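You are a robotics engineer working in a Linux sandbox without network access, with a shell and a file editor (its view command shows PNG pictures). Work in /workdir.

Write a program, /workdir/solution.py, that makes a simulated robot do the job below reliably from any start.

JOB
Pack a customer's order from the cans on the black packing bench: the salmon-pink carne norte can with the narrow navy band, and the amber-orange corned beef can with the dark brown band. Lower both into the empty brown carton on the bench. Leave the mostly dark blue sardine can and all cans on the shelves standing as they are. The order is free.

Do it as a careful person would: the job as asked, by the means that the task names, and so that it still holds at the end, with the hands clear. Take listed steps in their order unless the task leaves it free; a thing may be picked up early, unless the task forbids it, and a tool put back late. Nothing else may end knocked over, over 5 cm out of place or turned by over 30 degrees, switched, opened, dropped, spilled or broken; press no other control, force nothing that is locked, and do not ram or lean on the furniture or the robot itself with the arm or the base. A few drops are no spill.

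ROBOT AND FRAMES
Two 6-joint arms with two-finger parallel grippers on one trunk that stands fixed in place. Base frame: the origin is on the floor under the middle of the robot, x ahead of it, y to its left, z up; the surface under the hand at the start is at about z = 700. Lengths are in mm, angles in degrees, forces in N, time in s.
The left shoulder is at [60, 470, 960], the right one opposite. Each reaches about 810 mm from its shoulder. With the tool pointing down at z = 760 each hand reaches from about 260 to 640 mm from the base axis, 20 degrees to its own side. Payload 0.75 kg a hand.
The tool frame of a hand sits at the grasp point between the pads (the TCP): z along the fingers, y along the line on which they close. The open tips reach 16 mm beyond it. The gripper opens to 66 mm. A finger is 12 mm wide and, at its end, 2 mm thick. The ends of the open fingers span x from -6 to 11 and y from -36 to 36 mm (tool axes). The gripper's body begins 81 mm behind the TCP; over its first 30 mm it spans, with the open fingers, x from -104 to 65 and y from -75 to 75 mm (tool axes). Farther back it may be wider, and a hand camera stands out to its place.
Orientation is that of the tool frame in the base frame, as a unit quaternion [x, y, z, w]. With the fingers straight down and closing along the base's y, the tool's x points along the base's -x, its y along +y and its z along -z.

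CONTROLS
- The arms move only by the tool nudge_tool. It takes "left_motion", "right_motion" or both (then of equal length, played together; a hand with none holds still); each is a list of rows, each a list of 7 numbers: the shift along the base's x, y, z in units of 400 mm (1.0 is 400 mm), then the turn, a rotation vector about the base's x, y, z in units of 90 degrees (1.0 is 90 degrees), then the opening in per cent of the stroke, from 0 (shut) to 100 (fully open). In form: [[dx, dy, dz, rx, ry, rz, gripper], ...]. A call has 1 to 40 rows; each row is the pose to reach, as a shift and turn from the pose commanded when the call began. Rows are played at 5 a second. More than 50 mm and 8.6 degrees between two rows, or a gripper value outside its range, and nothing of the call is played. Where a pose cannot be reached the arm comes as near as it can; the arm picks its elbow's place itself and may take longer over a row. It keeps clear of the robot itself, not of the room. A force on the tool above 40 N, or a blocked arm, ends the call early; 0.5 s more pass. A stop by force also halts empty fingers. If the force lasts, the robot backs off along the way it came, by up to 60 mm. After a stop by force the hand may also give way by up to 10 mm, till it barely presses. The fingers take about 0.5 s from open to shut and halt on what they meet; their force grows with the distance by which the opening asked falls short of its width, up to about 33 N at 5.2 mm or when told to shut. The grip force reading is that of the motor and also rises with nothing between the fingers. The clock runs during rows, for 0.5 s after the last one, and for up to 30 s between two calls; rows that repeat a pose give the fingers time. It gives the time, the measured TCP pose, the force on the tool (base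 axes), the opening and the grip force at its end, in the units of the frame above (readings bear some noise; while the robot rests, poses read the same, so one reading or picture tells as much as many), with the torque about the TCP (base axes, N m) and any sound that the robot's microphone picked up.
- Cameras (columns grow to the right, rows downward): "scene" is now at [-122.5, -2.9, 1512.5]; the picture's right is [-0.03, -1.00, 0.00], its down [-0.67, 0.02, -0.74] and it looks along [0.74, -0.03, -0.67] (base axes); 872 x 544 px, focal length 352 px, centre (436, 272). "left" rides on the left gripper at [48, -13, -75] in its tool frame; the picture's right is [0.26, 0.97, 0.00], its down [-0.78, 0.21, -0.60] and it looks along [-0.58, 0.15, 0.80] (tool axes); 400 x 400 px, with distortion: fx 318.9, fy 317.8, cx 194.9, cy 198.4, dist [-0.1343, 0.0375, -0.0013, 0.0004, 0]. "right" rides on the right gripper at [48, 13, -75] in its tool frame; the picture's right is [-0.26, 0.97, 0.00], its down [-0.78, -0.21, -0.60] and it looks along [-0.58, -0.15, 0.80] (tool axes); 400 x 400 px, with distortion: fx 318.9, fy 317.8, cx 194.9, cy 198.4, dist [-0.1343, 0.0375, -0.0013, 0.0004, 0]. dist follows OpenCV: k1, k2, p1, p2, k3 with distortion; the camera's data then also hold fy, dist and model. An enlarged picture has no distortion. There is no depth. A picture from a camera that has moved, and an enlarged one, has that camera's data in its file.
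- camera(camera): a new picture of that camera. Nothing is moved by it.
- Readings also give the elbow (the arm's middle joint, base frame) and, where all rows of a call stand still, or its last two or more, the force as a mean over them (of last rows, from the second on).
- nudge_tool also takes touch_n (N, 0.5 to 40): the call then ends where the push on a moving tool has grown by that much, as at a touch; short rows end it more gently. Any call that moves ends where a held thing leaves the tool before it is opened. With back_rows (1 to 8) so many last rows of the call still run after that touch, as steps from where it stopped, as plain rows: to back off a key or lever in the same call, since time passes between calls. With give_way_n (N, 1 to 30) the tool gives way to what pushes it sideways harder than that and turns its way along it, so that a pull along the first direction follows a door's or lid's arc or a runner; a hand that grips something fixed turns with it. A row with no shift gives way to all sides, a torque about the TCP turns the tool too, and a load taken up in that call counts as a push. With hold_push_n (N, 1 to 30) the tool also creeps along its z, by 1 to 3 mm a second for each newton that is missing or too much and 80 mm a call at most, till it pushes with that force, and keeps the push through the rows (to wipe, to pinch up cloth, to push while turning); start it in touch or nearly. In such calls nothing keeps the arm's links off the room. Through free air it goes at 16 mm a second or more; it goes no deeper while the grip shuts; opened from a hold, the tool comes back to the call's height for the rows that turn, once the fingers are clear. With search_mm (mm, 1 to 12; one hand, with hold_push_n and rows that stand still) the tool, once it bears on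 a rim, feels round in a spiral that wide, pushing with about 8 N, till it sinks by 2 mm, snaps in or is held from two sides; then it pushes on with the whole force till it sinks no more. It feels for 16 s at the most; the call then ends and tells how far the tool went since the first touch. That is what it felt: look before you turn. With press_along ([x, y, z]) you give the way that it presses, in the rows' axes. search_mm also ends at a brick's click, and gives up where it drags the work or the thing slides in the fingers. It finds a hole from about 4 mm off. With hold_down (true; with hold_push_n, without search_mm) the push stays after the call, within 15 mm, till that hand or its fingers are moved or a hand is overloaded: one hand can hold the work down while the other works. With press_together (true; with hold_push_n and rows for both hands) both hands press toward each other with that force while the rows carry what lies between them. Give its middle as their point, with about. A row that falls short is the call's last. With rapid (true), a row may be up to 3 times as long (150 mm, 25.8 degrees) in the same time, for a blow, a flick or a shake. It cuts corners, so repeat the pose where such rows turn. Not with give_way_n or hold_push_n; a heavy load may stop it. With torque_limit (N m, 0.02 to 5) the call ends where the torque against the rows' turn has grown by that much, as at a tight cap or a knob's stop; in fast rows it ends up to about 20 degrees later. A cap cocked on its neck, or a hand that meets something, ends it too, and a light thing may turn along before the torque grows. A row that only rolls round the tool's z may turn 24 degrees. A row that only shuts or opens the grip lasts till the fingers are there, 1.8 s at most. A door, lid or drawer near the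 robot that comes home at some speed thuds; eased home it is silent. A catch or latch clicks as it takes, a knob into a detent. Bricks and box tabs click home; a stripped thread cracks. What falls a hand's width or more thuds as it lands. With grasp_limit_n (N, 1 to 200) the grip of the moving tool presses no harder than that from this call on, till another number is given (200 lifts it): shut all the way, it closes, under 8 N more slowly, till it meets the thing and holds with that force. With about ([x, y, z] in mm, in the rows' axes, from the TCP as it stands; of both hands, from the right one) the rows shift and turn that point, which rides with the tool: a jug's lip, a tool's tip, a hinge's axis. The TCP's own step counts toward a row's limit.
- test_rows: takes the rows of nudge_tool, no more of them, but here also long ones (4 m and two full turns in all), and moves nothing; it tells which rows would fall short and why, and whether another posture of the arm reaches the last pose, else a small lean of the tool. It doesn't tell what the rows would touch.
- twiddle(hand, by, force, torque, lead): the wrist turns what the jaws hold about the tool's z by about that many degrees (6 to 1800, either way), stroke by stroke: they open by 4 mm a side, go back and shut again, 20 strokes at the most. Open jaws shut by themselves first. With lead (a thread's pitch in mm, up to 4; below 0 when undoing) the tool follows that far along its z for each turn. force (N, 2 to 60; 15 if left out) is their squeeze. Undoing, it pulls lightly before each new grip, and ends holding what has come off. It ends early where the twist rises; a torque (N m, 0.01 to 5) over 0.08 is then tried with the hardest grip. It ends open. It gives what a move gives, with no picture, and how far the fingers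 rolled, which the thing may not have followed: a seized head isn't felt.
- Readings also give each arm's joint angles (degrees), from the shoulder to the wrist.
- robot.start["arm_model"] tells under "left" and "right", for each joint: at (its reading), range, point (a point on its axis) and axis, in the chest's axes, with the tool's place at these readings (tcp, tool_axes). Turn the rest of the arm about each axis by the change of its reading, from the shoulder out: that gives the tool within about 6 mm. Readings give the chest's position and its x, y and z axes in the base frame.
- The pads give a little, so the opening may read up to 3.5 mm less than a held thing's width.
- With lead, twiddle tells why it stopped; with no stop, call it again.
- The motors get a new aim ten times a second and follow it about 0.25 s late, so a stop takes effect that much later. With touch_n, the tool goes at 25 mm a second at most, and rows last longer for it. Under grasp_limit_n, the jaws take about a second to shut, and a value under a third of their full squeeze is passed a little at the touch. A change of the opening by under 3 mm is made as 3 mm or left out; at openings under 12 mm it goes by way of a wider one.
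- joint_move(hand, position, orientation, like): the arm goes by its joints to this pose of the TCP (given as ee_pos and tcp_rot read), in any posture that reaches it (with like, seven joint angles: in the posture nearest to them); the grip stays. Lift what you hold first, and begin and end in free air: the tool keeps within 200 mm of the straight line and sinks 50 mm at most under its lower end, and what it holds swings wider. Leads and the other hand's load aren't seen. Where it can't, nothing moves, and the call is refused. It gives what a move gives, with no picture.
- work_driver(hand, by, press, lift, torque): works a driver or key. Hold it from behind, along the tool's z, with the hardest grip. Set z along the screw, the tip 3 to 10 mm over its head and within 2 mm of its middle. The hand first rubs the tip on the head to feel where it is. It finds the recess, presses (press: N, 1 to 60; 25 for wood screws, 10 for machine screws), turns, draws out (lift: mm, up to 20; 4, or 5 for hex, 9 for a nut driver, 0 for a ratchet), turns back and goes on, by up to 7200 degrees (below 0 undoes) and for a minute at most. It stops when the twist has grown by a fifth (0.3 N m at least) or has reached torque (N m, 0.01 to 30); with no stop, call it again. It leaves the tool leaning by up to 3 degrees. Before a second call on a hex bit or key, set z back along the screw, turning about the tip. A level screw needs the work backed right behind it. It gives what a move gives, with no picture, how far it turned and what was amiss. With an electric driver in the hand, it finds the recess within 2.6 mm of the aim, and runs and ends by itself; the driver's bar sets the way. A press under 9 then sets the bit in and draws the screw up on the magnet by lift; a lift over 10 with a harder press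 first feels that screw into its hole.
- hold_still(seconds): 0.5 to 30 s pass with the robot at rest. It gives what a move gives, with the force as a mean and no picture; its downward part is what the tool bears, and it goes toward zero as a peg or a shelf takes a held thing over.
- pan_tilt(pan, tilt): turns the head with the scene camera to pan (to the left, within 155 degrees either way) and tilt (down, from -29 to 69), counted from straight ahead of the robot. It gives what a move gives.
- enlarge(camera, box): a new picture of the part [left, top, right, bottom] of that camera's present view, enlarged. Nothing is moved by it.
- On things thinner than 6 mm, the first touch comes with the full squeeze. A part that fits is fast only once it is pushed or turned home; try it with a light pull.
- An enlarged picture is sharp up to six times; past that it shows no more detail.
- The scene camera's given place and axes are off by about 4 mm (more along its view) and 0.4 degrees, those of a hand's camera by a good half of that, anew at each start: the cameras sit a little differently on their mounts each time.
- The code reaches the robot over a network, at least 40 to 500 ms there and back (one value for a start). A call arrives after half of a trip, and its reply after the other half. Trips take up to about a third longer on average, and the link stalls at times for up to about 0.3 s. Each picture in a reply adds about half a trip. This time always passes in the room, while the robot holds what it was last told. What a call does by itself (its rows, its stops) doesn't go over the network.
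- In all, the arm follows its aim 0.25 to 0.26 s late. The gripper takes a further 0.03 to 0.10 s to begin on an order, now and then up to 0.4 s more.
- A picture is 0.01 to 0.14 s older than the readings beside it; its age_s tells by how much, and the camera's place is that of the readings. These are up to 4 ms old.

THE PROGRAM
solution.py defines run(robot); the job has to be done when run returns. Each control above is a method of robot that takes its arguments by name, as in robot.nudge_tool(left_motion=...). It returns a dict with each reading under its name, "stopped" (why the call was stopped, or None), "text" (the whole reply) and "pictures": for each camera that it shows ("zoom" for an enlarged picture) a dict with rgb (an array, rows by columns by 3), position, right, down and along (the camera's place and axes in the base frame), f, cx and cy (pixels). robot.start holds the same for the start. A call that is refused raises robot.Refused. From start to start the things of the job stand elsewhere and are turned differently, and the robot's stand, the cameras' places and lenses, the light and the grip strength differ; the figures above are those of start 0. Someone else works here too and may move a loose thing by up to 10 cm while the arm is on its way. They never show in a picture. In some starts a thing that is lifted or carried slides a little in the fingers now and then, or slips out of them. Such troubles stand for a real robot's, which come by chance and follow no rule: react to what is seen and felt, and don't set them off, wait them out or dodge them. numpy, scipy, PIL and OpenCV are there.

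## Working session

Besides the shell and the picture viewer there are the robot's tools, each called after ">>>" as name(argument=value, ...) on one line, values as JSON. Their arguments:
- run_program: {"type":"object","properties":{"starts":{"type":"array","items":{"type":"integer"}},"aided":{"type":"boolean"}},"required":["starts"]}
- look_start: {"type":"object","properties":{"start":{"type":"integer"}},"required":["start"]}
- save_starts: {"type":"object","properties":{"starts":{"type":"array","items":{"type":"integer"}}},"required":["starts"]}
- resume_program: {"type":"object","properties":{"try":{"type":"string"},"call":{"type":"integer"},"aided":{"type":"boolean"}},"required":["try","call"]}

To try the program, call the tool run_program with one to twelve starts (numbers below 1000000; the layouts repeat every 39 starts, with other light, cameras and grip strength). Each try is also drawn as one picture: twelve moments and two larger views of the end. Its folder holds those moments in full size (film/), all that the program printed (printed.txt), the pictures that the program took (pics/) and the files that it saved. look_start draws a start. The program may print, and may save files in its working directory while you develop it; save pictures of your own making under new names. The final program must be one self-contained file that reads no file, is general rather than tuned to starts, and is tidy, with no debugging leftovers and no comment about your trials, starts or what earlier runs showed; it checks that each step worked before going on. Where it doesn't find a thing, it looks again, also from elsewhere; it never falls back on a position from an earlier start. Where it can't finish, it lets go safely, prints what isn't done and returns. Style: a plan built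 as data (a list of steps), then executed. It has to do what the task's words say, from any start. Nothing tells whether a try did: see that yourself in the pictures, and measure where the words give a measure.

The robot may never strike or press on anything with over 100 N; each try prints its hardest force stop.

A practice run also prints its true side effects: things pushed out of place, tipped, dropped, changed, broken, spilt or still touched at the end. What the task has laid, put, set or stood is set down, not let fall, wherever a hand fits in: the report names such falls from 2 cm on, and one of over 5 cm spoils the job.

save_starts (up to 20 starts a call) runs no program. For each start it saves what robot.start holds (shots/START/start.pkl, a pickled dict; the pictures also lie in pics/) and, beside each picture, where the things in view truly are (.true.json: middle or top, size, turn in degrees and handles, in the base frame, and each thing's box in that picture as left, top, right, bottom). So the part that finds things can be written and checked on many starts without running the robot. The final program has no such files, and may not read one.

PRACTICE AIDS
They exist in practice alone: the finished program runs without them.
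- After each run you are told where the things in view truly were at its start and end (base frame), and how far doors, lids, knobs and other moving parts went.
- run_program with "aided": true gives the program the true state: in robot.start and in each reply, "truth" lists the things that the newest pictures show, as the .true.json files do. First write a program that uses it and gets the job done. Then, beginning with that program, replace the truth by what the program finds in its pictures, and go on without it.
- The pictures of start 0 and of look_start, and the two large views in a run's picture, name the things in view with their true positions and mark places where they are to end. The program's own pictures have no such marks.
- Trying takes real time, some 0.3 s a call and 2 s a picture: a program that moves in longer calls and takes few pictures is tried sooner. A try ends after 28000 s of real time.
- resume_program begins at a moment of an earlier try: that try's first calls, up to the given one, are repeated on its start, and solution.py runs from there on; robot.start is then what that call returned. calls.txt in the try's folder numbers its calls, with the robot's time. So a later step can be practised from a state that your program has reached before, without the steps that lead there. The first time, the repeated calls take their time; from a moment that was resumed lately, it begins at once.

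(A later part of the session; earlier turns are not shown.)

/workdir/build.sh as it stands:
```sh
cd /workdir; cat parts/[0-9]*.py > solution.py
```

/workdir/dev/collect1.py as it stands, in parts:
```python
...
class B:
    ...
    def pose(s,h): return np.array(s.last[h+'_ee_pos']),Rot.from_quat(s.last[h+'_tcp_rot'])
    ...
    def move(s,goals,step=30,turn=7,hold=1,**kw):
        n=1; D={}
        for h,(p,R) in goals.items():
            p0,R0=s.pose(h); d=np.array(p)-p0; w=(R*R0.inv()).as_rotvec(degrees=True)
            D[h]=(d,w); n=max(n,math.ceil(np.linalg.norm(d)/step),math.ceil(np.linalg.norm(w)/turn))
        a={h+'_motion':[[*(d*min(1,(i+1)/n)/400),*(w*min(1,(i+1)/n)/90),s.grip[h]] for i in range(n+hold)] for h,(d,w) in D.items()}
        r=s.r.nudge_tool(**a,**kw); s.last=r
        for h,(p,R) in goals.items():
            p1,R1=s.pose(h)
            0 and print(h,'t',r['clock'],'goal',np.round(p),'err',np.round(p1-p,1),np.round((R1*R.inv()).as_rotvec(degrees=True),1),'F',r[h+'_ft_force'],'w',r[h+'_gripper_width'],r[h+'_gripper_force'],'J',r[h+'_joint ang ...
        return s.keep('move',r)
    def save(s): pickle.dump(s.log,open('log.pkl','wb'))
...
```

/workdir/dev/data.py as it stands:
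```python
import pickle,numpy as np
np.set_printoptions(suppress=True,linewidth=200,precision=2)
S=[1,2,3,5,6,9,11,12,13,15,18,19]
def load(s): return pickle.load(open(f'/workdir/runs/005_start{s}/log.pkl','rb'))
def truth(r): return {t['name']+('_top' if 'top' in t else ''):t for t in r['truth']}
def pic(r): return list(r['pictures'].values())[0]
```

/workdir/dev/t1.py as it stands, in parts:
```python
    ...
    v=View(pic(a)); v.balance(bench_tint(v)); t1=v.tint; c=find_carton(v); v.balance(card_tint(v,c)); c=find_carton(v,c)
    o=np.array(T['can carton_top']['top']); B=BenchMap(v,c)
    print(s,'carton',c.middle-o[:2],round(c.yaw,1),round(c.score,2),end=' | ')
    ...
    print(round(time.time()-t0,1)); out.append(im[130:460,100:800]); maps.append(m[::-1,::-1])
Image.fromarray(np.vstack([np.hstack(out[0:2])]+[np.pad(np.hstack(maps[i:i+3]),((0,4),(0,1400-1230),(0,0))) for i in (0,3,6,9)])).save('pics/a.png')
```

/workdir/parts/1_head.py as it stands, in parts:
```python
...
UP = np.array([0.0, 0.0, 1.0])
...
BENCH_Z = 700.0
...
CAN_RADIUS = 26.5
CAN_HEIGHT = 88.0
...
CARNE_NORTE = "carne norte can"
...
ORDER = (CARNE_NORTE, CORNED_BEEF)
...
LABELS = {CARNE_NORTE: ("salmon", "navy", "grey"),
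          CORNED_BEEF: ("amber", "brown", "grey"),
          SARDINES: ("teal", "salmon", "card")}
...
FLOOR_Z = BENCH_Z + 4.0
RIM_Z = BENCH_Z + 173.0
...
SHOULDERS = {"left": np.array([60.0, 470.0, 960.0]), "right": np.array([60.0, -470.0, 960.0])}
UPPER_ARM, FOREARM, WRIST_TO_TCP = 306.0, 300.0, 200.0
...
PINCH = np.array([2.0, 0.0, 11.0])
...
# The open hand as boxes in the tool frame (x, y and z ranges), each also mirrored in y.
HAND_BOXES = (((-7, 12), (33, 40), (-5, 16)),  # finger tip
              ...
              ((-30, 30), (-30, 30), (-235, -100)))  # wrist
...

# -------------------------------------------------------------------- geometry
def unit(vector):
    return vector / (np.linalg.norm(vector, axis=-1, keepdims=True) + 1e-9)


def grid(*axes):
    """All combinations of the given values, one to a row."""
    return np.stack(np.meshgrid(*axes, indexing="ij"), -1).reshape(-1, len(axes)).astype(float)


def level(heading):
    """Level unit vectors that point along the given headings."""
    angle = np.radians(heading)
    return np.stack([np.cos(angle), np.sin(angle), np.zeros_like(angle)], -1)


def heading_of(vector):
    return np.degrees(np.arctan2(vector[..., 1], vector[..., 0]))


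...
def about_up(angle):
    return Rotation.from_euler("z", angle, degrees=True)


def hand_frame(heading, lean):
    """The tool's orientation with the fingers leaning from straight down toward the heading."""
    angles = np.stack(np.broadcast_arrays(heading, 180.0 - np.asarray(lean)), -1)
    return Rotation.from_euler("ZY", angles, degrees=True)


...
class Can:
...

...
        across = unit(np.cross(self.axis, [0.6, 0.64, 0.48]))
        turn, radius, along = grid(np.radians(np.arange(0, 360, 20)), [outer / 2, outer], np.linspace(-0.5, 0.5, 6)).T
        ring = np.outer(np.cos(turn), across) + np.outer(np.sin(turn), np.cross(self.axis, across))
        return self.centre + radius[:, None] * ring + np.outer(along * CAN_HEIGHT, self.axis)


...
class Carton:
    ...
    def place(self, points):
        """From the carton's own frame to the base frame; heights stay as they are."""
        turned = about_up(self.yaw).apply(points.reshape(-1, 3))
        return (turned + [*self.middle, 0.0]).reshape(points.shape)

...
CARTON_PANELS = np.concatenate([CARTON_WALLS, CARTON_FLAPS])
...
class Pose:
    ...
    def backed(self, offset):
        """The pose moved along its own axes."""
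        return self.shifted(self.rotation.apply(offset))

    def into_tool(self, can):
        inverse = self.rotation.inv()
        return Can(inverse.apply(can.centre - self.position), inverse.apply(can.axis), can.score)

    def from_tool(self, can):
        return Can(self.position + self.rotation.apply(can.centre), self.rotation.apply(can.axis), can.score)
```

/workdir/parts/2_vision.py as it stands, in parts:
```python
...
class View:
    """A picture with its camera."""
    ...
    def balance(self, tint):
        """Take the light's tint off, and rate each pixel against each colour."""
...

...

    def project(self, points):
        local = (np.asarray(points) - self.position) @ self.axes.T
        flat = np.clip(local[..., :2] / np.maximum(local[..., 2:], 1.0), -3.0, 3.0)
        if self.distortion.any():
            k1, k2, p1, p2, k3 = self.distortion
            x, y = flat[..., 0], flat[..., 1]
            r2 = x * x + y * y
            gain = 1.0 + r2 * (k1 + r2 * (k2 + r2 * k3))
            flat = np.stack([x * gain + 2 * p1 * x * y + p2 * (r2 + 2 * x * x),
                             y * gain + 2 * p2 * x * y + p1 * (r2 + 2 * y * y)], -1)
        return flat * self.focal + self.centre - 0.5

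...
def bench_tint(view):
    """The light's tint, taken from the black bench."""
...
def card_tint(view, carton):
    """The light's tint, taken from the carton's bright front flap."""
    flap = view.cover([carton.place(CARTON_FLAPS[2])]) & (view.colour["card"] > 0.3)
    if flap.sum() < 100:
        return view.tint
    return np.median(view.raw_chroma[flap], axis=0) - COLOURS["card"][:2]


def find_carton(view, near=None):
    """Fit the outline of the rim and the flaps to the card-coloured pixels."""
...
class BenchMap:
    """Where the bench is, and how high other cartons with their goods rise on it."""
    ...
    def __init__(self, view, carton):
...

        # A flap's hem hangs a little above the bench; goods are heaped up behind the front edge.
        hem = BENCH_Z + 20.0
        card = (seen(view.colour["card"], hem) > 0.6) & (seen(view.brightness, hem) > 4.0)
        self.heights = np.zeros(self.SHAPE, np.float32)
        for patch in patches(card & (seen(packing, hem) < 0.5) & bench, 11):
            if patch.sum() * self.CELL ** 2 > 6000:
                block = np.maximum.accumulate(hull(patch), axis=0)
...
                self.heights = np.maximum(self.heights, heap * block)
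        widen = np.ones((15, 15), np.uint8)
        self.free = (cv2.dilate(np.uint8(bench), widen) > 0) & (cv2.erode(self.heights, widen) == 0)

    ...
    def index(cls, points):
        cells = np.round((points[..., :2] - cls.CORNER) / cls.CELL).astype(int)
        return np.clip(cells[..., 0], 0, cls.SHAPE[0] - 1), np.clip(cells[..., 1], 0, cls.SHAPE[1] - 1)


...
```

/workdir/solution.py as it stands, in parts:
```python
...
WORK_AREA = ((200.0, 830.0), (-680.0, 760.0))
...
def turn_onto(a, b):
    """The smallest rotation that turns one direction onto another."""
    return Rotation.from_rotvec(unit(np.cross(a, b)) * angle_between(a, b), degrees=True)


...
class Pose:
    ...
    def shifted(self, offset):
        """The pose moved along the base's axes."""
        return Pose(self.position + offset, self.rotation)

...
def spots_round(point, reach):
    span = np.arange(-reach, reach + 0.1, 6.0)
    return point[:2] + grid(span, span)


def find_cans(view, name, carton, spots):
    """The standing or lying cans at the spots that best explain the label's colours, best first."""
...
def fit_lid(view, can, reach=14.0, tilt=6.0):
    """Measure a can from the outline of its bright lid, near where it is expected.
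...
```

```bash
cd /workdir; python - <<'E'
p='parts/1_head.py'; s=open(p).read()
s=s.replace('''    def points(self):
        """Points all through the can."""''','''    def points(self, outer=CAN_RADIUS):
        """Points all through the can, out to the given radius."""''')
s=s.replace("[12.0, CAN_RADIUS], np.linspace","[outer / 2, outer], np.linspace")
s=s.replace('''# The open hand as boxes''','''# About where the hand camera sits in the tool frame, and where it looks.
EYE, SIGHT = np.array([48.0, 0.0, -75.0]), np.array([-0.59, 0.0, 0.81])
# The open hand as boxes''')
s=s.replace('''# At this height of the TCP the hand and a held can pass over both cartons.
CARRY_Z = RIM_Z + 105.0
''','''# Heights of the TCP at which the empty hand, and the hand with a can, pass over the carton.
PASS_Z, CARRY_Z = RIM_Z + 70.0, RIM_Z + 105.0
''')
open(p,'w').write(s)
p='parts/2_vision.py'; s=open(p).read()
s=s.replace('''    def project(self, points):''','''    def remount(self, reading, pose):
        """Move the camera along with its hand, from the pose as read to the pose as it truly is."""
        turn = pose.rotation * reading.rotation.inv()
        self.position = pose.position + turn.apply(self.position - reading.position)
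        self.axes = turn.apply(self.axes)

    def project(self, points):''')
s=s.replace('''                heap = np.minimum(RIM_Z + 0.6 * self.CELL * block.cumsum(axis=0), RIM_Z + 75.0)
''','''                heap = np.interp(self.CELL * block.cumsum(axis=0), (0, 20, 140), (hem, RIM_Z, RIM_Z + 75.0))
''')
open(p,'w').write(s)
E
cat > parts/3_planner.py <<'E'
# -------------------------------------------------------------------- planning

AMPLE = 32.0  # more clearance than this is of no further use
OUT_OF_REACH = 60.0  # a pose with this much strain is not tried


def box_edges(ranges):
    """Points along the edges of a box."""
    spans = [np.linspace(low, high, math.ceil((high - low) / 10) + 1) for low, high in ranges]
    return np.concatenate([grid(*ranges[:i], spans[i], *ranges[i + 1:]) for i in range(3)])


HAND_POINTS = np.unique(np.concatenate([box_edges(box) * [1, mirror, 1]
                                        for box in HAND_BOXES for mirror in (1, -1)]).round(1), axis=0)


class Room:
    """The distance from any place to the carton, the given cans and the other goods on the bench."""

    def __init__(self, bench, carton, cans):
        along, down = grid(np.linspace(0, 1, 130), np.linspace(0, 1, 25)).T[..., None]
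        points = [(a + along * (b - a)) * (1 - down) + (d + along * (c - d)) * down
                  for a, b, c, d in carton.place(CARTON_PANELS)]
        points = np.concatenate(points + [can.points() for can in cans])
        heights = bench.heights.copy()
        np.maximum.at(heights, BenchMap.index(points), points[:, 2])
        cell = BenchMap.CELL
        flat = np.stack([cv2.distanceTransform(np.uint8(heights < z - cell / 2), cv2.DIST_L2, 5)
                         for z in np.arange(BENCH_Z, CARRY_Z + AMPLE, cell)])
        flat = cell * np.minimum(flat, AMPLE / cell)
        self.field = flat.copy()
        for rise in range(1, int(AMPLE / cell)):
            self.field[rise:] = np.minimum(self.field[rise:], np.hypot(flat[:-rise], rise * cell))

    def clearance(self, points):
        """The least distance of each set of points."""
        levels = np.round((points[..., 2] - BENCH_Z) / BenchMap.CELL).astype(int)
        return self.field[(np.clip(levels, 0, len(self.field) - 1), *BenchMap.index(points))].min(-1)


def tightness(clearance):
    return 100.0 * (1.0 - clearance / AMPLE) ** 3


def strain(shoulder, positions, frames):
    """How hard tool poses are for an arm: zero in easy postures, steeply more toward its limits."""
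    closing, fingers = frames[..., 1], frames[..., 2]
    wrist = positions - WRIST_TO_TCP * fingers - shoulder
    span = np.linalg.norm(wrist, axis=-1)
    outward = level(heading_of(wrist))
    bend = np.arccos(np.clip((UPPER_ARM ** 2 + span ** 2 - FOREARM ** 2) / (2 * UPPER_ARM * span), -1.0, 1.0))
    rise = (np.arcsin(wrist[:, 2] / span) + bend)[:, None]
    forearm = unit(wrist - UPPER_ARM * (np.cos(rise) * outward + np.sin(rise) * UP))
    hinge = unit(np.cross(forearm, fingers))

    def between(a, b):
        return np.degrees(np.arccos(np.clip((a * b).sum(-1), -1.0, 1.0)))

    def beyond(value, easy, limit):
        return OUT_OF_REACH * np.maximum((value - easy) / (limit - easy), 0.0) ** 3

    pitch = between(forearm, fingers)
    return (beyond(span, 530.0, 594.0) + beyond(span, 330.0, 220.0) + beyond(pitch, 100.0, 122.0)
            + beyond(pitch, 45.0, 12.0) + beyond(between(hinge, np.cross(UP, outward)), 10.0, 85.0)
            + beyond(between(hinge, closing), 0.0, 170.0))


def overhead(shoulder, pose, height):
    """A pose raised to a height, and leant outward as far as the arm needs to get there."""
    position = np.r_[pose.position[:2], height]
    hinge = np.cross(level(heading_of(position - shoulder)), UP)
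    rotations = Rotation.from_rotvec(np.outer(np.arange(0.0, 25.0), hinge), degrees=True) * pose.rotation
    spans = np.linalg.norm(position - rotations.apply(WRIST_TO_TCP * UP) - shoulder, axis=1)
    return Pose(position, rotations[int(np.maximum(spans, 572.0).argmin())])


def plan_look(room, shoulder, point):
    """An easy pose above everything from which the hand camera has a free view of a point."""
    headings, leans = grid(np.arange(0, 360, 10), np.arange(-10, 31, 5)).T
    rotations = hand_frame(headings, leans)
    eyes, sights = rotations.apply(EYE), rotations.apply(SIGHT)
    rays = sights * (PASS_Z + eyes[:, 2:] - point[2]) / sights[:, 2:]
    positions = point + rays - eyes
    line_of_sight = point + np.linspace(0.15, 1.0, 30)[:, None] * rays[:, None]
    costs = (strain(shoulder, positions, rotations.as_matrix()) + tightness(room.clearance(line_of_sight))
             + np.linalg.norm(rays, axis=1) / 20.0)
    return Pose(positions[costs.argmin()], rotations[int(costs.argmin())])


@dataclass
class Choice:
    """A pose for the hand, with the clearance that it leaves and what speaks against it."""
    pose: Pose
    clearance: float
    cost: float


def best_pose(room, shoulder, rotations, anchor, targets, extra, load=()):
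    """The easiest and roomiest pose that brings a point of the tool frame to one of the targets."""
    which, target = grid(np.arange(len(rotations)), np.arange(len(targets))).astype(int).T
    frames = rotations.as_matrix()[which]
    positions = targets[target] - frames @ anchor
    costs = strain(shoulder, positions, frames)
    easy = np.flatnonzero(costs < OUT_OF_REACH)
    if not len(easy):
        return None
    points = positions[easy, None] + np.concatenate([HAND_POINTS, *load]) @ frames[easy].transpose(0, 2, 1)
    clearances = np.minimum(room.clearance(points), points[:, :len(HAND_POINTS), 2].min(-1) - BENCH_Z + 10.0)
    costs = costs[easy] + extra[target[easy]] + tightness(clearances)
    best = costs.argmin()
    return Choice(Pose(positions[easy[best]], rotations[int(which[easy[best]])]), clearances[best], costs[best])


def plan_set_down(room, shoulder, carton, rotation, held, fine=True):
    """Where a can, held as given in the tool frame, can rest on the carton's floor."""
    can = Pose(np.zeros(3), rotation).from_tool(held)
    turn, across, along = (5.0, 4, 15) if fine else (15.0, 8, 30)
    spots = grid(np.arange(-64, 33, across), np.arange(-120, 121, along), [FLOOR_Z + can.centre[2] - can.lowest])
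    targets = carton.place(spots)
    roomy = room.clearance(targets[:, None]) >= AMPLE
    # A can in the middle would be in the way of the next one.
    in_the_way = np.maximum(60.0 - np.abs(spots[roomy, 1]), 0.0) / 6.0
    rotations = about_up(np.arange(-120.0, 121.0, turn)) * rotation
    # The can may come nearer to a wall than the hand: it does not have to pass the rim there.
    return best_pose(room, shoulder, rotations, held.centre, targets[roomy], in_the_way, [held.points(CAN_RADIUS - 8.0)])


def plan_grip(room, shoulder, carton, can):
    """The grip on a can that does best both where it is and in the carton."""
    if can.standing:
        headings, depths = np.arange(0.0, 360.0, 5.0), (22.0, 28.0, 34.0)
    else:
        headings, depths = heading_of(can.axis) + np.array([0.0, 180.0]), (CAN_HEIGHT / 2,)
    best = None
    for lean, depth in itertools.product(range(0, 51, 5), depths):
        shallow_or_slanted = np.array([(depths[-1] - depth) / 3.0 + (lean / 20.0) ** 2])
        target = can.lid - depth * can.axis
        grip = best_pose(room, shoulder, hand_frame(headings, lean), PINCH, target[None], shallow_or_slanted)
        if grip is None or (best and grip.cost >= best.cost):
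            continue
        set_down = plan_set_down(room, shoulder, carton, grip.pose.rotation, grip.pose.into_tool(can), fine=False)
        if set_down and (best is None or grip.cost + set_down.cost < best.cost):
            best = replace(grip, cost=grip.cost + set_down.cost)
    return best


E
sh build.sh; cat > dev/t5.py <<'E'
import sys,time; sys.path[:0]=['dev','.']
from data import *; from solution import *
def desc(p):
    M=p.rotation.as_matrix(); return 'az %4.0f lean %2.0f'%(heading_of(np.cross(M[:,1],UP)),np.degrees(np.arccos(-M[2,2])))
def span(sh,p): return np.linalg.norm(p.position-200*p.rotation.apply([0,0,1])-sh)
for s in S:
    L=load(s); a=[r for t,r in L if t=='area'][0]; T=truth(a)
    v=View(pic(a)); v.balance(bench_tint(v)); c=find_carton(v); v.balance(card_tint(v,c)); c=find_carton(v,c); B=BenchMap(v,c)
    o=np.array(T['can carton_top']['top']); off=np.r_[c.middle-o[:2],0]
    cans={n:Can(np.array(T[n]['centre'])+off if n in T else o+off+[114,456,40],UP) for n in LABELS}
    for n in ORDER:
        sh=min(SHOULDERS.values(),key=lambda x:np.linalg.norm(x-cans[n].centre))
        t0=time.time(); room=Room(B,c,[k for m,k in cans.items() if m!=n]); g=plan_grip(room,sh,c,cans[n])
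        if g is None: print(s,n,'NONE'); continue
        h=g.pose.into_tool(cans[n]); d=plan_set_down(room,sh,c,g.pose.rotation,h); k=d.pose.from_tool(h)
        print('%2d'%s,n[:5],'look',desc(plan_look(room,sh,cans[n].lid)),'|',desc(g.pose),'d %.0f'%(788-g.pose.backed(PINCH).position[2]),'clr %.0f span %.0f'%(g.clearance,span(sh,g.pose)),'up',desc(overhead(sh,g.pose,CARRY_Z))[-2:],'| down',desc(d.pose)[:8],(k.centre[:2]-c.middle).round(),'clr %.0f span %.0f cost %.0f/%.0f'%(d.clearance,span(sh,d.pose),d.cost,g.cost),'%.1fs'%(time.time()-t0))
        cans[n]=k
E
python dev/t5.py
```

```text
 1 carne look az  -20 lean  0 | az  -25 lean 20 d 28 clr 0 span 540 up 22 | down az  -25  [13. 60.] clr 20 span 522 cost 6/110 1.4s
 1 corne look az   20 lean  5 | az   65 lean 25 d 34 clr 30 span 511 up 25 | down az    5  [ 27. -61.] clr 16 span 566 cost 26/34 1.0s
 2 carne look az  -30 lean 10 | az  -90 lean 20 d 28 clr 25 span 492 up 20 | down az  -15  [17. 60.] clr 20 span 529 cost 7/18 1.2s
 2 corne look az   10 lean  5 | az   30 lean 20 d 28 clr 32 span 517 up 20 | down az    0  [ 23. -60.] clr 20 span 496 cost 9/12 1.2s
 3 carne look az  -20 lean  0 | az  -40 lean 20 d 22 clr 26 span 546 up 24 | down az  -40  [ 2. 60.] clr 16 span 582 cost 45/52 0.7s
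 3 corne look az   10 lean  0 | az   10 lean 20 d 22 clr 30 span 545 up 24 | down az    5  [ 23. -46.] clr 20 span 518 cost 9/17 1.2s
 5 carne look az  -20 lean  0 | az    0 lean 25 d 22 clr 28 span 528 up 25 | down az   -5  [24. 60.] clr 24 span 534 cost 5/14 1.1s
 5 corne look az   10 lean  0 | az    5 lean 20 d 22 clr 32 span 531 up 20 | down az    0  [ 24. -60.] clr 20 span 498 cost 8/16 1.4s
 6 carne look az  -30 lean 10 | az  -50 lean 15 d 22 clr 20 span 499 up 15 | down az  -35  [ 1. 60.] clr 20 span 501 cost 5/16 1.2s
 6 corne look az   20 lean 10 | az   45 lean 15 d 22 clr 32 span 462 up 15 | down az   -0  [ 15. -60.] clr 18 span 479 cost 12/17 1.1s
 9 carne look az  -20 lean 10 | az  -60 lean 15 d 22 clr 29 span 451 up 15 | down az  -15  [ 9. 60.] clr 20 span 504 cost 6/13 1.6s
 9 corne look az   20 lean 10 | az  -10 lean 20 d 28 clr 32 span 495 up 20 | down az   -0  [ 23. -60.] clr 18 span 542 cost 12/18 0.9s
11 carne look az  -30 lean  0 | az  -60 lean 20 d 22 clr 10 span 534 up 21 | down az  -20  [13. 60.] clr 19 span 543 cost 8/48 1.1s
11 corne look az   10 lean 10 | az   55 lean 15 d 22 clr 32 span 393 up 15 | down az    0  [ 15. -60.] clr 18 span 442 cost 12/24 1.5s
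12 carne look az  -20 lean 10 | az   20 lean 20 d 22 clr 29 span 497 up 20 | down az  -20  [13. 60.] clr 20 span 560 cost 12/20 0.8s
12 corne look az   20 lean 10 | az   90 lean 20 d 22 clr 25 span 525 up 20 | down az    0  [ 23. -61.] clr 20 span 541 cost 8/23 1.1s
13 carne look az  -30 lean  5 | az  -70 lean 20 d 28 clr 16 span 541 up 22 | down az  -15  [17. 60.] clr 20 span 536 cost 7/26 1.3s
13 corne look az   20 lean 10 | az   75 lean 20 d 28 clr 26 span 489 up 20 | down az   -0  [ 23. -60.] clr 18 span 505 cost 12/22 1.2s
15 carne look az  -30 lean  5 | az  -30 lean 35 d 34 clr 24 span 550 up 37 | down az  -35  [17. 45.] clr 12 span 561 cost 38/57 0.6s
15 corne look az   10 lean  0 | az   10 lean 20 d 22 clr 32 span 539 up 22 | down az    0  [ 23. -60.] clr 18 span 510 cost 11/19 1.3s
18 carne look az  -20 lean 10 | az  -65 lean 15 d 22 clr 32 span 393 up 15 | down az  -25  [ 4. 60.] clr 20 span 464 cost 6/18 1.6s
18 corne look az   20 lean  0 | az   20 lean 20 d 22 clr 32 span 536 up 21 | down az    0  [ 24. -60.] clr 20 span 520 cost 10/17 1.0s
19 carne look az  -20 lean  5 | az   15 lean 25 d 22 clr 30 span 504 up 25 | down az    0  [25. 60.] clr 24 span 537 cost 6/15 1.0s
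19 corne look az   10 lean 10 | az  -15 lean 20 d 22 clr 32 span 492 up 20 | down az   -0  [ 23. -60.] clr 20 span 509 cost 8/15 1.0s
```

```bash
cd /workdir; cat > dev/t6.py <<'E'
import sys,time; sys.path[:0]=['dev','.']
from data import *; from solution import *
from PIL import Image
s=1
L=load(s); a=[r for t,r in L if t=='area'][0]; T=truth(a)
v=View(pic(a)); v.balance(bench_tint(v)); c=find_carton(v); v.balance(card_tint(v,c)); c=find_carton(v,c); B=BenchMap(v,c)
o=np.array(T['can carton_top']['top']); off=np.r_[c.middle-o[:2],0]
k=Can(np.array(T[CARNE_NORTE]['centre'])+off,UP); room=Room(B,c,[]); sh=SHOULDERS['left']
print('block front',B.CORNER[0]+4*np.argmax(B.heights[:,B.index(k.centre)[1]]>0)-c.middle[0])
for lean in (10,20,30,40):
    row=''
    for az in range(-110,50,10):
        R=hand_frame(az,lean); p=k.lid-22*UP-R.apply(PINCH); P=p+R.apply(HAND_POINTS); cl=room.clearance(P[:,None])
        row+='%3d/%-4d'%(cl.min(),min(999,strain(sh,p[None],R.as_matrix()[None])[0]))
    print(lean,row)
ims=[pic(r)['rgb'] for t,r in L if t in('hand '+CARNE_NORTE,)]+[pic(r)['rgb'][72:472,236:636] for t,r in L if t=='zoom '+CARNE_NORTE]
Image.fromarray(np.hstack(ims)).save('pics/a.png')
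E
python dev/t6.py
```

```text
block front 239.875
10   4/127   0/100   0/77    0/59    0/46    0/36    0/29    0/25    0/22    0/22    0/23    0/27    0/32    0/40    0/52    0/68  
20  11/134   4/84    0/49    0/26    0/13    0/5     0/2     0/0     0/0     0/0     0/0     0/1     0/3     0/8     0/18    0/36  
30  11/152   8/79    0/36    0/15    0/7     0/4     0/4     0/6     0/11    0/12    0/9     0/5     0/4     0/5     0/10    0/24  
40   4/183   8/84    8/35    0/19    0/18    0/19    0/28    0/47    0/72    0/83    0/59    0/36    0/22    0/18    0/17    0/24  
```

View /workdir/pics/a.png

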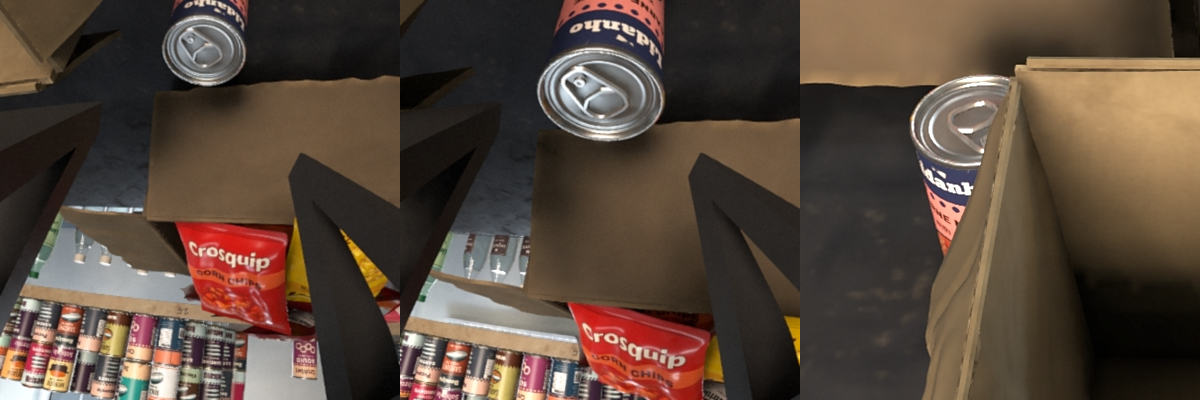

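```bash
cd /workdir; cat > dev/t6.py <<'E'
import sys,time; sys.path[:0]=['dev','.']
from data import *; from solution import *
s=1
L=load(s); a=[r for t,r in L if t=='area'][0]; T=truth(a)
v=View(pic(a)); v.balance(bench_tint(v)); c=find_carton(v); v.balance(card_tint(v,c)); c=find_carton(v,c); B=BenchMap(v,c)
o=np.array(T['can carton_top']['top']); off=np.r_[c.middle-o[:2],0]
k=Can(np.array(T[CARNE_NORTE]['centre'])+off,UP); room=Room(B,c,[]); sh=SHOULDERS['left']
print('     ',''.join('%5d   '%az for az in range(-150,70,15)))
for roll in (-12,0,12):
  for lean in (0,10,20,30,40,50,60):
    row=''
    for az in range(-150,70,15):
        R=hand_frame(az,lean)*Rotation.from_euler('x',roll,degrees=True); p=k.lid-22*UP-R.apply(PINCH); P=p+R.apply(HAND_POINTS); cl=room.clearance(P[:,None])
        st=strain(sh,p[None],R.as_matrix()[None])[0]
        row+='%3d/%-4d'%(cl.min(),st) if st<99 else '   .    '
    print('%3d %2d'%(roll,lean),row)
E
python dev/t6.py; python - <<'E'
import json,glob,numpy as np
for s in range(20):
    T={}
    for f in glob.glob(f'/workdir/shots/{s}/**/*scene*.true.json',recursive=True):
        d=json.load(open(f)); d=d if isinstance(d,list) else d.get('things',d)
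        for t in d: T[t['name']+('_top' if 'top' in t else '')]=t
    o=np.array(T['can carton_top']['top'][:2])
    print(s,o,[ (np.array(T[n]['centre'][:2])-o).tolist() if n in T else None for n in('carne norte can','corned beef can')],end='; ')
E
```

```text
       -150    -135    -120    -105     -90     -75     -60     -45     -30     -15       0      15      30      45      60   
-12  0   0/50    0/33    0/23    0/18    0/19    0/26    0/42    0/69     .       .       .       .       .       .       .    
-12 10    .      8/59    5/32    0/17    0/9     0/5     0/5     0/8     0/17    0/37    0/74     .       .       .       .    
-12 20    .       .     12/46    0/18    0/7     0/3     0/1     0/0     0/0     0/2     0/13    0/46     .       .       .    
-12 30    .       .     17/69    4/24    0/13    0/10    0/15    0/21    0/12    0/4     0/4     0/15    0/65     .       .    
-12 40    .       .       .      5/33    0/25    0/31    0/57    0/98    0/77    0/35    0/18    0/16    0/44     .       .    
-12 50    .       .       .      8/47    4/44    0/70     .       .       .       .      0/58    0/34    0/43     .       .    
-12 60    .       .       .     11/67    4/66     .       .       .       .       .       .      0/64    0/54     .       .    
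  0  0    .       .       .       .       .       .       .       .       .       .       .       .       .       .       .    
  0 10    .       .       .       .      0/77    0/52    0/36    0/27    0/22    0/22    0/27    0/36    0/52    0/77     .    
  0 20    .       .       .       .      0/49    0/18    0/5     0/1     0/0     0/0     0/1     0/5     0/18    0/49     .    
  0 30    .       .       .       .      0/36    0/10    0/4     0/5     0/11    0/11    0/5     0/4     0/10    0/36     .    
  0 40    .       .       .       .      8/35    0/17    0/19    0/36    0/72    0/72    0/36    0/19    0/17    0/35     .    
  0 50    .       .       .       .      8/43    0/36    0/58     .       .       .       .      0/58    0/36    0/43     .    
  0 60    .       .       .       .      8/59    5/63     .       .       .       .       .       .      0/63    0/59     .    
 12  0    .       .       .       .       .       .       .       .       .       .      0/69    0/42    0/26    0/19    0/18  
 12 10    .       .       .       .       .       .       .      0/74    0/37    0/17    0/8     0/5     0/5     0/9     0/17  
 12 20    .       .       .       .       .       .      4/46    0/13    0/2     0/0     0/0     0/1     0/3     0/7     0/18  
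 12 30    .       .       .       .       .      8/65    4/15    0/4     0/4     0/12    0/21    0/15    0/10    0/13    0/24  
 12 40    .       .       .       .       .      9/44    4/16    0/18    0/35    0/77    0/98    0/57    0/31    0/25    0/33  
 12 50    .       .       .       .       .     11/43    5/34    0/58     .       .       .       .      0/70    0/44    0/47  
 12 60    .       .       .       .       .      8/54    4/64     .       .       .       .       .       .      0/66    0/67  
0 [436. -26.] [[114.0, 294.0], [74.0, -353.0]]; 1 [486.  24.] [[132.0, 211.0], [94.0, -269.0]]; 2 [436. -26.] [[89.0, 250.0], [201.0, -310.0]]; 3 [486. -76.] [[147.0, 359.0], [162.0, -244.0]]; 4 [436. -26.] [[81.0, 343.0], [193.0, -309.0]]; 5 [436. -27.] [[180.0, 251.0], [216.0, -313.0]]; 6 [386. -26.] [[152.0, 241.0], [148.0, -262.0]]; 7 [386. -26.] [[106.0, 344.0], [184.0, -337.0]]; Traceback (most recent call last):
  File "<stdin>", line 7, in <module>
KeyError: 'can carton_top'
```

```bash
cd /workdir; cat > parts/4_arm.py <<'E'
# ---------------------------------------------------------------------- moving

OPEN, SHUT = 100.0, 0.0


class Setback(Exception):
    """A step has not worked out."""


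class Arm:
    """One arm. Its poses are the readings, corrected by what its camera has seen."""

    ROW_SHIFT, ROW_TURN, MOST_ROWS = 28.0, 6.5, 38
    # The error of the readings is mostly a turn about the wrist, this far behind the TCP.
    LEVER = np.array([0.0, 0.0, 150.0])

    def __init__(self, robot, side):
        self.robot, self.side = robot, side
        self.readings = robot.start
        self.opening = OPEN
        self.twist, self.shift = Rotation.identity(), np.zeros(3)
        self.tint = None

    def read(self, name):
        return self.readings[f"{self.side}_{name}"]

    @property
    def shoulder(self):
        return SHOULDERS[self.side] + self.shift

    @property
    def reading(self):
        return Pose(np.array(self.read("ee_pos"), float), Rotation.from_quat(self.read("tcp_rot")))

    @property
    def pose(self):
        wrist = self.reading.backed(-self.LEVER)
        return Pose(wrist.position + self.shift, wrist.rotation * self.twist).backed(self.LEVER)

    def reading_at(self, pose):
        wrist = pose.backed(-self.LEVER)
        return Pose(wrist.position - self.shift, wrist.rotation * self.twist.inv()).backed(self.LEVER)

    def calibrate(self, seen, known):
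        """Correct the readings so that a standing can, as its camera sees it, is where it is known to be."""
        in_tool = self.pose.into_tool(seen)
        self.twist = self.reading.rotation.inv() * turn_onto(seen.axis, UP) * self.pose.rotation
        self.shift = self.shift + known.lid - self.pose.from_tool(in_tool).lid

    def view(self):
        view = View(self.robot.camera(camera=self.side)["pictures"][self.side])
        view.remount(self.reading, self.pose)
        if self.tint is None:
            self.tint = bench_tint(view)
        view.balance(self.tint)
        return view

    def play(self, rows, **options):
        self.readings = self.robot.nudge_tool(**{f"{self.side}_motion": rows}, **options)
        return self.readings["stopped"]

    def travel(self, *goals, pace=1.0, **options):
        """Go through the poses in straight lines; tells why the move was stopped, if it was."""
        start = last = self.reading
        rows = []
        for goal in map(self.reading_at, goals):
            shift, turn = goal.position - last.position, (goal.rotation * last.rotation.inv()).as_rotvec(degrees=True)
            count = math.ceil(max(np.linalg.norm(shift) / self.ROW_SHIFT, np.linalg.norm(turn) / self.ROW_TURN, 0.1) / pace)
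            for share in np.arange(1, count + 1) / count:
                turned = Rotation.from_rotvec(share * turn, degrees=True) * last.rotation * start.rotation.inv()
                rows.append([*(last.position + share * shift - start.position) / 400.0,
                             *turned.as_rotvec(degrees=True) / 90.0, self.opening])
            last = goal
        if len(rows) > self.MOST_ROWS:
            return self.travel(*goals, pace=pace * 1.15, **options)
        return self.play(np.array(rows + rows[-1:]).tolist(), **options)

    def is_at(self, goal, tolerance):
        pose = self.pose
        turn = math.degrees((goal.rotation * pose.rotation.inv()).magnitude())
        return np.linalg.norm(goal.position - pose.position) <= tolerance and turn <= max(tolerance / 2, 1.5)

    def reach(self, *goals, tolerance=6.0, pace=1.0):
        """Go through free air to the last pose, and make up for how far the soft joints trail."""
        stopped = self.travel(*goals, pace=pace)
        for _ in range(4):
            if stopped or self.is_at(goals[-1], tolerance):
                break
            stopped = self.travel(goals[-1])
        if stopped or not self.is_at(goals[-1], tolerance + 10.0):
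            raise Setback(f"the {self.side} arm did not get where it was sent")

    def feel_down(self, goal):
        """Go gently down to a pose or to a touch; tells how far above the pose the hand ends."""
        for touch in (7.0, 7.0, 11.0):
            height = self.pose.position[2]
            stopped = self.travel(goal, touch_n=touch)
            # Right at the start of a move, what feels like a touch is the joints' friction.
            if not stopped or height - self.pose.position[2] > 8.0:
                break
        return self.pose.position[2] - goal.position[2]

    def set_fingers(self, opening, **options):
        self.opening = opening
        self.play([[0.0] * 6 + [opening]] * 4, **options)

    @property
    def holds_can(self):
        return self.opening == SHUT and abs(self.read("gripper_width") - 2 * CAN_RADIUS) < 7.0

    def park(self):
        """Rise, and swing out of the head camera's view."""
        outward = np.sign(SHOULDERS[self.side][1])
        rest = Pose(np.array([290.0, 620.0 * outward, 1080.0]), hand_frame(30.0 * outward, 0.0))
        if self.pose.position[2] < PASS_Z - 15.0:
            self.travel(overhead(self.shoulder, self.pose, PASS_Z + 10.0))
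        if not self.is_at(rest, 40.0):
            self.travel(rest)


E
cat > parts/5_job.py <<'E'
# --------------------------------------------------------------------- the job

SURE, LIKELY = 0.4, 0.22  # scores at which a can is taken as found, or as worth a closer look
GOOD_OUTLINE = 0.55
LINE_UP_Z = BENCH_Z + CAN_HEIGHT + 38.0


class Job:
    """What is known of the bench, and the steps that pack a can."""

    def __init__(self, robot):
        self.robot = robot
        self.arms = {side: Arm(robot, side) for side in SHOULDERS}
        self.tint = self.carton = self.bench = None
        self.cans = {}
        self.packed = set()
        self.arm = self.grip = self.held = self.set_down = None

    # Looking with the head.

    def head_view(self, points):
        """An enlarged picture of the head camera that shows the given points."""
        pixels = self.wide.project(points)
        low, high = np.maximum(pixels.min(0), 0), np.minimum(pixels.max(0), self.wide.size)
        reply = self.robot.enlarge(camera="scene", box=[int(value) for value in (*low, *high)])
        return View(reply["pictures"]["zoom"], self.tint)

    def close_up(self, point):
        return self.head_view(point + grid([-70, 70], [-120, 120], [-70, 70]))

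    def room(self, name):
        return Room(self.bench, self.carton, [can for other, can in self.cans.items() if other != name])

    def spot(self, view, name):
        """The can as the head camera shows it on the bench, or None."""
        spots = grid(np.arange(*WORK_AREA[0], 6), np.arange(*WORK_AREA[1], 6))
        spots = spots[self.bench.free[BenchMap.index(spots)]]
        best = None
        for guess in find_cans(view, name, self.carton, spots)[:3]:
            if guess.score < LIKELY / 2 or (best and best.score > SURE):
                break
            for can in find_cans(self.close_up(guess.centre), name, self.carton, spots_round(guess.centre, 24))[:1]:
                if can.score > (best.score if best else LIKELY):
                    best = can
        return best

    # The steps.

    def survey(self, name):
        for arm in self.arms.values():
            arm.park()
        self.robot.pan_tilt(pan=0, tilt=48)
        self.wide = View(self.robot.camera(camera="scene")["pictures"]["scene"])
        self.tint = bench_tint(self.wide)
        view = self.head_view(grid([250, 800], [-520, 560], [BENCH_Z]))
        rough = find_carton(view)
        self.tint = card_tint(view, rough)
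        view.balance(self.tint)
        self.carton = find_carton(view, rough)
        if self.carton.score < 0.7:
            raise Setback("the carton is not in sight")
        self.bench = BenchMap(view, self.carton)
        for other in LABELS.keys() - self.packed:
            self.cans.pop(other, None)
            can = self.spot(view, other)
            if can:
                self.cans[other] = can
        if name not in self.cans:
            raise Setback("it is not in sight")

    def look_closer(self, name):
        can = self.cans[name]
        self.arm = arm = min(self.arms.values(), key=lambda arm: np.linalg.norm(arm.shoulder - can.centre))
        arm.reach(plan_look(self.room(name), arm.shoulder, can.lid), tolerance=20.0)
        seen = fit_lid(arm.view(), can, reach=44.0)
        if seen.score < GOOD_OUTLINE:
            raise Setback("the hand camera does not show it where the head saw it")
        arm.calibrate(seen, can)

    def choose_grip(self, name):
        choice = plan_grip(self.room(name), self.arm.shoulder, self.carton, self.cans[name])
        if choice is None:
            raise Setback("it is out of reach")
        self.grip = choice.pose

    def line_up(self, name):
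        arm, can = self.arm, self.cans[name]
        ready = Pose(np.r_[self.grip.position[:2], LINE_UP_Z], self.grip.rotation)
        arm.reach(overhead(arm.shoulder, ready, PASS_Z - 20.0))
        for look in range(5):
            arm.reach(ready, tolerance=2.0, pace=0.7)
            seen = fit_lid(arm.view(), can)
            error = np.linalg.norm(seen.lid - can.lid)
            if seen.score < GOOD_OUTLINE or error > 20.0:
                raise Setback("it is no longer where it was")
            arm.calibrate(seen, can)
            if look and error < 2.5:
                return
        raise Setback("the fingers do not line up with it")

    def grasp(self, name):
        arm = self.arm
        if arm.feel_down(self.grip) > 10.0:
            raise Setback("something is in the way of the fingers")
        arm.reach(self.grip, tolerance=2.5)
        seen = fit_lid(arm.view(), self.cans[name], reach=8.0, tilt=2.0)
        arm.set_fingers(SHUT)
        if not arm.holds_can:
            raise Setback("the fingers have missed it")
        self.held = arm.pose.into_tool(self.cans[name])
        seen = fit_lid(arm.view(), self.cans[name], reach=8.0, tilt=2.0)

    def check_hold(self):
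        if not self.arm.holds_can:
            raise Setback("it has slipped out of the fingers")
        seen = fit_lid(self.arm.view(), self.arm.pose.from_tool(self.held), reach=14.0, tilt=10.0)

    def lift(self, name):
        arm = self.arm
        arm.reach(arm.pose.shifted(60.0 * UP), overhead(arm.shoulder, arm.pose, CARRY_Z), tolerance=15.0, pace=0.6)
        self.check_hold()

    def carry(self, name):
        arm = self.arm
        choice = plan_set_down(self.room(name), arm.shoulder, self.carton, self.grip.rotation, self.held)
        if choice is None:
            raise Setback("the carton is out of reach")
        self.set_down = choice.pose
        hover = self.set_down.shifted(-25.0 * level(self.carton.yaw))
        arm.reach(overhead(arm.shoulder, hover, CARRY_Z), pace=0.7)
        self.check_hold()
        self.head_view(grid([250, 800], [-520, 560], [BENCH_Z]))
        self.close_up(arm.pose.from_tool(self.held).centre)

    def lower(self, name):
        arm = self.arm
        arm.reach(self.set_down.shifted(135.0 * UP - 25.0 * level(self.carton.yaw)), self.set_down.shifted(100.0 * UP),
                  tolerance=3.0, pace=0.5)
        self.check_hold()
        self.close_up(arm.pose.from_tool(self.held).centre)
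        short = arm.feel_down(self.set_down.shifted(-20.0 * UP)) - 20.0
        if short > 15.0:
            raise Setback("something is in the way in the carton")

    def release(self, name):
        arm = self.arm
        self.check_hold()
        expected = Can(np.r_[arm.pose.from_tool(self.held).centre[:2], FLOOR_Z + CAN_HEIGHT / 2], UP)
        arm.set_fingers(OPEN)
        arm.reach(arm.pose.shifted(55.0 * UP), tolerance=15.0, pace=0.4)
        seen = fit_lid(arm.view(), expected)
        if seen.score < GOOD_OUTLINE:
            raise Setback("it does not stand where it was put")
        self.cans[name] = seen
        self.packed.add(name)
        arm.park()
        self.close_up(seen.centre)

    def recover(self):
        if self.arm:
            self.arm.set_fingers(OPEN)
            self.arm.park()


PACKING = (Job.survey, Job.look_closer, Job.choose_grip, Job.line_up, Job.grasp,
           Job.lift, Job.carry, Job.lower, Job.release)
ATTEMPTS = 3


def run(robot):
    job = Job(robot)
    for _ in range(ATTEMPTS):
        plan = [(step, name) for name in ORDER if name not in job.packed for step in PACKING]
        try:
            for step, name in plan:
                step(job, name)
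            return
        except Setback as setback:
            print(f"The {name}: {setback}.")
            job.recover()
E
cat > dev/shim.py <<'E'


# ---- development tracer (not part of the final program)
import pickle as _pk, time as _time, traceback as _tb
np.set_printoptions(suppress=True, linewidth=220, precision=1)
_LOG = []; _ST = {"step": "", "clock": 0.0}
def _d(p):
    M = p.rotation.as_matrix()
    return "%s az%.0f l%.0f" % (p.position.round(1), heading_of(np.cross(M[:, 1], UP)), np.degrees(np.arccos(-M[2, 2])))
class _Rec:
    def __init__(s, r): s._r = r; s.start = r.start; s.Refused = r.Refused
    def __getattr__(s, n):
        f = getattr(s._r, n)
        def g(**k):
            r = f(**k); _ST["clock"] = r.get("clock", _ST["clock"])
            if r.get("truth"): _ST["truth"] = r["truth"]
            _LOG.append((_ST["step"], n, k, r)); return r
        return g
def _wrap(cls, name, after):
    f = getattr(cls, name)
    def g(*a, **k):
        r = f(*a, **k); after(r, *a, **k); return r
    g.__name__ = name; setattr(cls, name, g)
def _gwrap(name, after):
    f = globals()[name]
    def g(*a, **k):
        r = f(*a, **k); after(r, *a, **k); return r
    globals()[name] = g
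def _trav(r, a, *goals, **k):
    if goals: print("   t%.1f go %s err %s F %s w %.1f/%.0f %s %s" % (_ST["clock"], _d(goals[-1]), a.pose.position - goals[-1].position, np.array(a.read("ft_force")), a.read("gripper_width"), a.read("gripper_force"), k.get("touch_n", ""), (r or "")[:70]))
_wrap(Arm, "travel", _trav)
_wrap(Arm, "set_fingers", lambda r, a, o, **k: print("   fingers", o, "w %.1f/%.0f" % (a.read("gripper_width"), a.read("gripper_force")), _d(a.pose), np.array(a.read("ft_force")), r or ""))
_wrap(Arm, "calibrate", lambda r, a, *x: print("   calib twist", a.twist.as_rotvec(degrees=True), "shift", a.shift))
def _fl(r, v, c, **k):
    print("   lid score %.2f d %s tilt %s" % (r.score, r.lid - c.lid, np.degrees(r.axis[:2] - c.axis[:2]))); _LOG.append((_ST["step"], "fit", None, (v.position, v.axes, c.centre, c.axis, r.centre, r.axis, r.score)))
_gwrap("fit_lid", _fl)
_gwrap("plan_grip", lambda r, *a, **k: print("   grip", r and "%s clr %.0f cost %.0f" % (_d(r.pose), r.clearance, r.cost)))
_gwrap("plan_set_down", lambda r, room, sh, c, rot, held, fine=True: fine and print("   setdown", r and "%s clr %.0f cost %.0f rel %s" % (_d(r.pose), r.clearance, r.cost, r.pose.from_tool(held).centre[:2] - c.middle)))
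def _steps():
    out = []
    for f in PACKING:
        def g(job, name, f=f):
            _ST["step"] = f.__name__ + " " + name; _ST["job"] = job; print("%s t%.0f" % (_ST["step"], _ST["clock"]))
            f(job, name)
            if f.__name__ in ("survey", "release"): print("   carton", job.carton.middle, "%.1f %.2f" % (job.carton.yaw, job.carton.score), {n[:5]: "%s%s %.2f" % (c.centre, "" if c.standing else " lying", c.score) for n, c in job.cans.items()})
        out.append(g)
    return tuple(out)
PACKING = _steps()
_run = run
def run(robot):
    try: _run(_Rec(robot))
    finally:
        print("end t%.0f" % _ST["clock"]); _pk.dump(_LOG, open("log.pkl", "wb"))
E
cat > build.sh <<'E'
cd /workdir; cat parts/[0-9]*.py > solution.py; [ "$1" = dev ] && cat dev/shim.py >> solution.py; python -c "import solution"
E
sh build.sh dev
```

```text
(no output)
```

>>> run_program(starts=[9], aided=true)

```text
start 9: the program ran to its end; ended at 220 s after 113 calls; force stops 0; side effects: none; picture: runs/006_start9/film.png
truly, at the start (base frame, mm): carne norte can middle [521.0, 307.0, 744.0], turned 85.0 degrees; can carton top [437.0, 23.0, 704.0], turned -90.0 degrees; corned beef can middle [592.0, -305.0, 744.0], turned -114.0 degrees; can carton front flap middle [317.0, 15.0, 833.0], turned to 252.0 degrees (shut 0.0, open 130.0); can carton left flap middle [411.0, 212.0, 833.0], turned to 245.0 degrees (shut 0.0, open 130.0); can carton back flap middle [524.0, 44.0, 835.0], turned to 245.0 degrees (shut 0.0, open 130.0); can carton right flap middle [440.0, -168.0, 838.0], turned to 232.0 degrees (shut 0.0, open 130.0); can carton middle [414.0, 10.0, 786.0], turned -90.0 degrees
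truly, at the end (base frame, mm): carne norte can middle [430.0, 69.0, 748.0], turned 104.0 degrees; corned beef can middle [592.0, -305.0, 744.0], turned -114.0 degrees
truly, parts that move: can carton front flap turns from 0 (shut) to 130 (open) degrees: 252 at the start, 252 to 252 on the way, 252 at the end; can carton left flap turns from 0 (shut) to 130 (open) degrees: 245 at the start, 245 to 245 on the way, 245 at the end; can carton back flap turns from 0 (shut) to 130 (open) degrees: 245 at the start, 245 to 245 on the way, 245 at the end; can carton right flap turns from 0 (shut) to 130 (open) degrees: 232 at the start, 232 to 232 on the way, 232 at the end; snack carton front flap turns from 0 (shut) to 130 (open) degrees: 250 at the start, 250 to 250 on the way, 250 at the end; snack carton right flap turns from 0 (shut) to 130 (open) degrees: 184 at the start, 184 to 184 on the way, 184 at the end
-0.4 -8.5] w 65.9/0  
   t176.1 go [ 290. -620. 1080.] az-30 l0 err [ 4.4  2.5 20.8] F [ 3.3 -1.8 -6.3] w 65.9/0  
survey corned beef can t176
   carton [437.8  20.1] -0.6 1.21 {'carne': '[444.7  78.3 748.3] 0.97', 'sardi': '[551.5 481.5 744. ] 0.57', 'corne': '[ 593.  -307.5  744. ] 0.44'}
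look_closer corned beef can t178
   t188.2 go [ 516.1 -335.5  943. ] az20 l10 err [-3.3 -2.1  5. ] F [-21.2  -7.3  -4.3] w 65.9/0  
   lid score 0.90 d [  3.2 -12.4   3.7] tilt [-0.2  3.1]
   calib twist [-4.2 -1.1 -3.6] shift [ 1.6 -9.7 -6.3]
choose_grip corned beef can t188
   grip [ 592.1 -307.8  777.1] az20 l15 clr 32 cost 20
line_up corned beef can t188
   t191.7 go [ 592.1 -307.8  923. ] az20 l15 err [-0.7 -0.2  2.9] F [1.3 0.  4.7] w 65.9/0  
   t194.1 go [ 592.1 -307.8  826. ] az20 l15 err [1.8 1.5 0.7] F [4.7 0.9 5.9] w 65.9/0  
   t195.5 go [ 592.1 -307.8  826. ] az20 l15 err [ 0.5  1.1 -0.6] F [2.6 1.2 4.8] w 65.9/0  
   lid score 0.92 d [-2.3  5.3 -3.4] tilt [ 0.  -2.9]
   calib twist [-1.5 -0.2 -4.3] shift [ 3.8 -5.6 -2.2]
   t197.7 go [ 592.1 -307.8  826. ] az20 l15 err [-1.3 -1.1 -2.8] F [7.5 1.6 4. ] w 65.9/0  
   t199.3 go [ 592.1 -307.8  826. ] az20 l15 err [-0.6 -0.5 -4.2] F [8.2 2.1 2.8] w 65.9/0  
   t200.7 go [ 592.1 -307.8  826. ] az20 l15 err [-0.7 -0.5 -4.7] F [13.5  4.1  0. ] w 65.9/0  
   t202.1 go [ 592.1 -307.8  826. ] az20 l15 err [-1.9 -0.2 -6.6] F [14.9  4.5 -3.2] w 65.9/0  
   t203.5 go [ 592.1 -307.8  826. ] az20 l15 err [-3.  -0.2 -5.1] F [12.4  3.9 -5.5] w 65.9/0  
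   lid score 0.87 d [-0.1  0.  -0.2] tilt [ 0.  -0.1]
   calib twist [-1.4 -0.2 -4.3] shift [ 3.8 -5.2 -2. ]
grasp corned beef can t204
   t206.8 go [ 592.1 -307.8  777.1] az20 l15 err [ 4.7  2.1 36.2] F [ 1.2  0.5 -2.2] w 65.9/0 7.0 stopped in row 2 (right hand): the force on the tool changed by as muc
   t208.5 go [ 592.1 -307.8  777.1] az20 l15 err [ 5.6  2.4 35.9] F [ 6.3  2.  -0.3] w 65.9/0 7.0 stopped in row 1 (right hand): the force on the tool changed by as muc
   t210.4 go [ 592.1 -307.8  777.1] az20 l15 err [ 2.1  1.6 30.1] F [-13.2  -3.2  -2. ] w 65.9/0 11.0 stopped in row 2 (right hand): the force on the tool changed by as muc
The corned beef can: something is in the way of the fingers.
   fingers 100.0 w 65.9/0 [ 593.8 -306.5  807.9] az20 l16 [-13.1  -2.6  -2.1] 
   t214.7 go [ 593.8 -306.5  953. ] az20 l16 err [  2.2  -0.1 -15.6] F [-1.6 -0.3 -9. ] w 65.9/0  
   t219.3 go [ 290. -620. 1080.] az-30 l0 err [ 7.3  1.7 19.6] F [ 2.5  0.3 -8.6] w 65.9/0  
end t219
```

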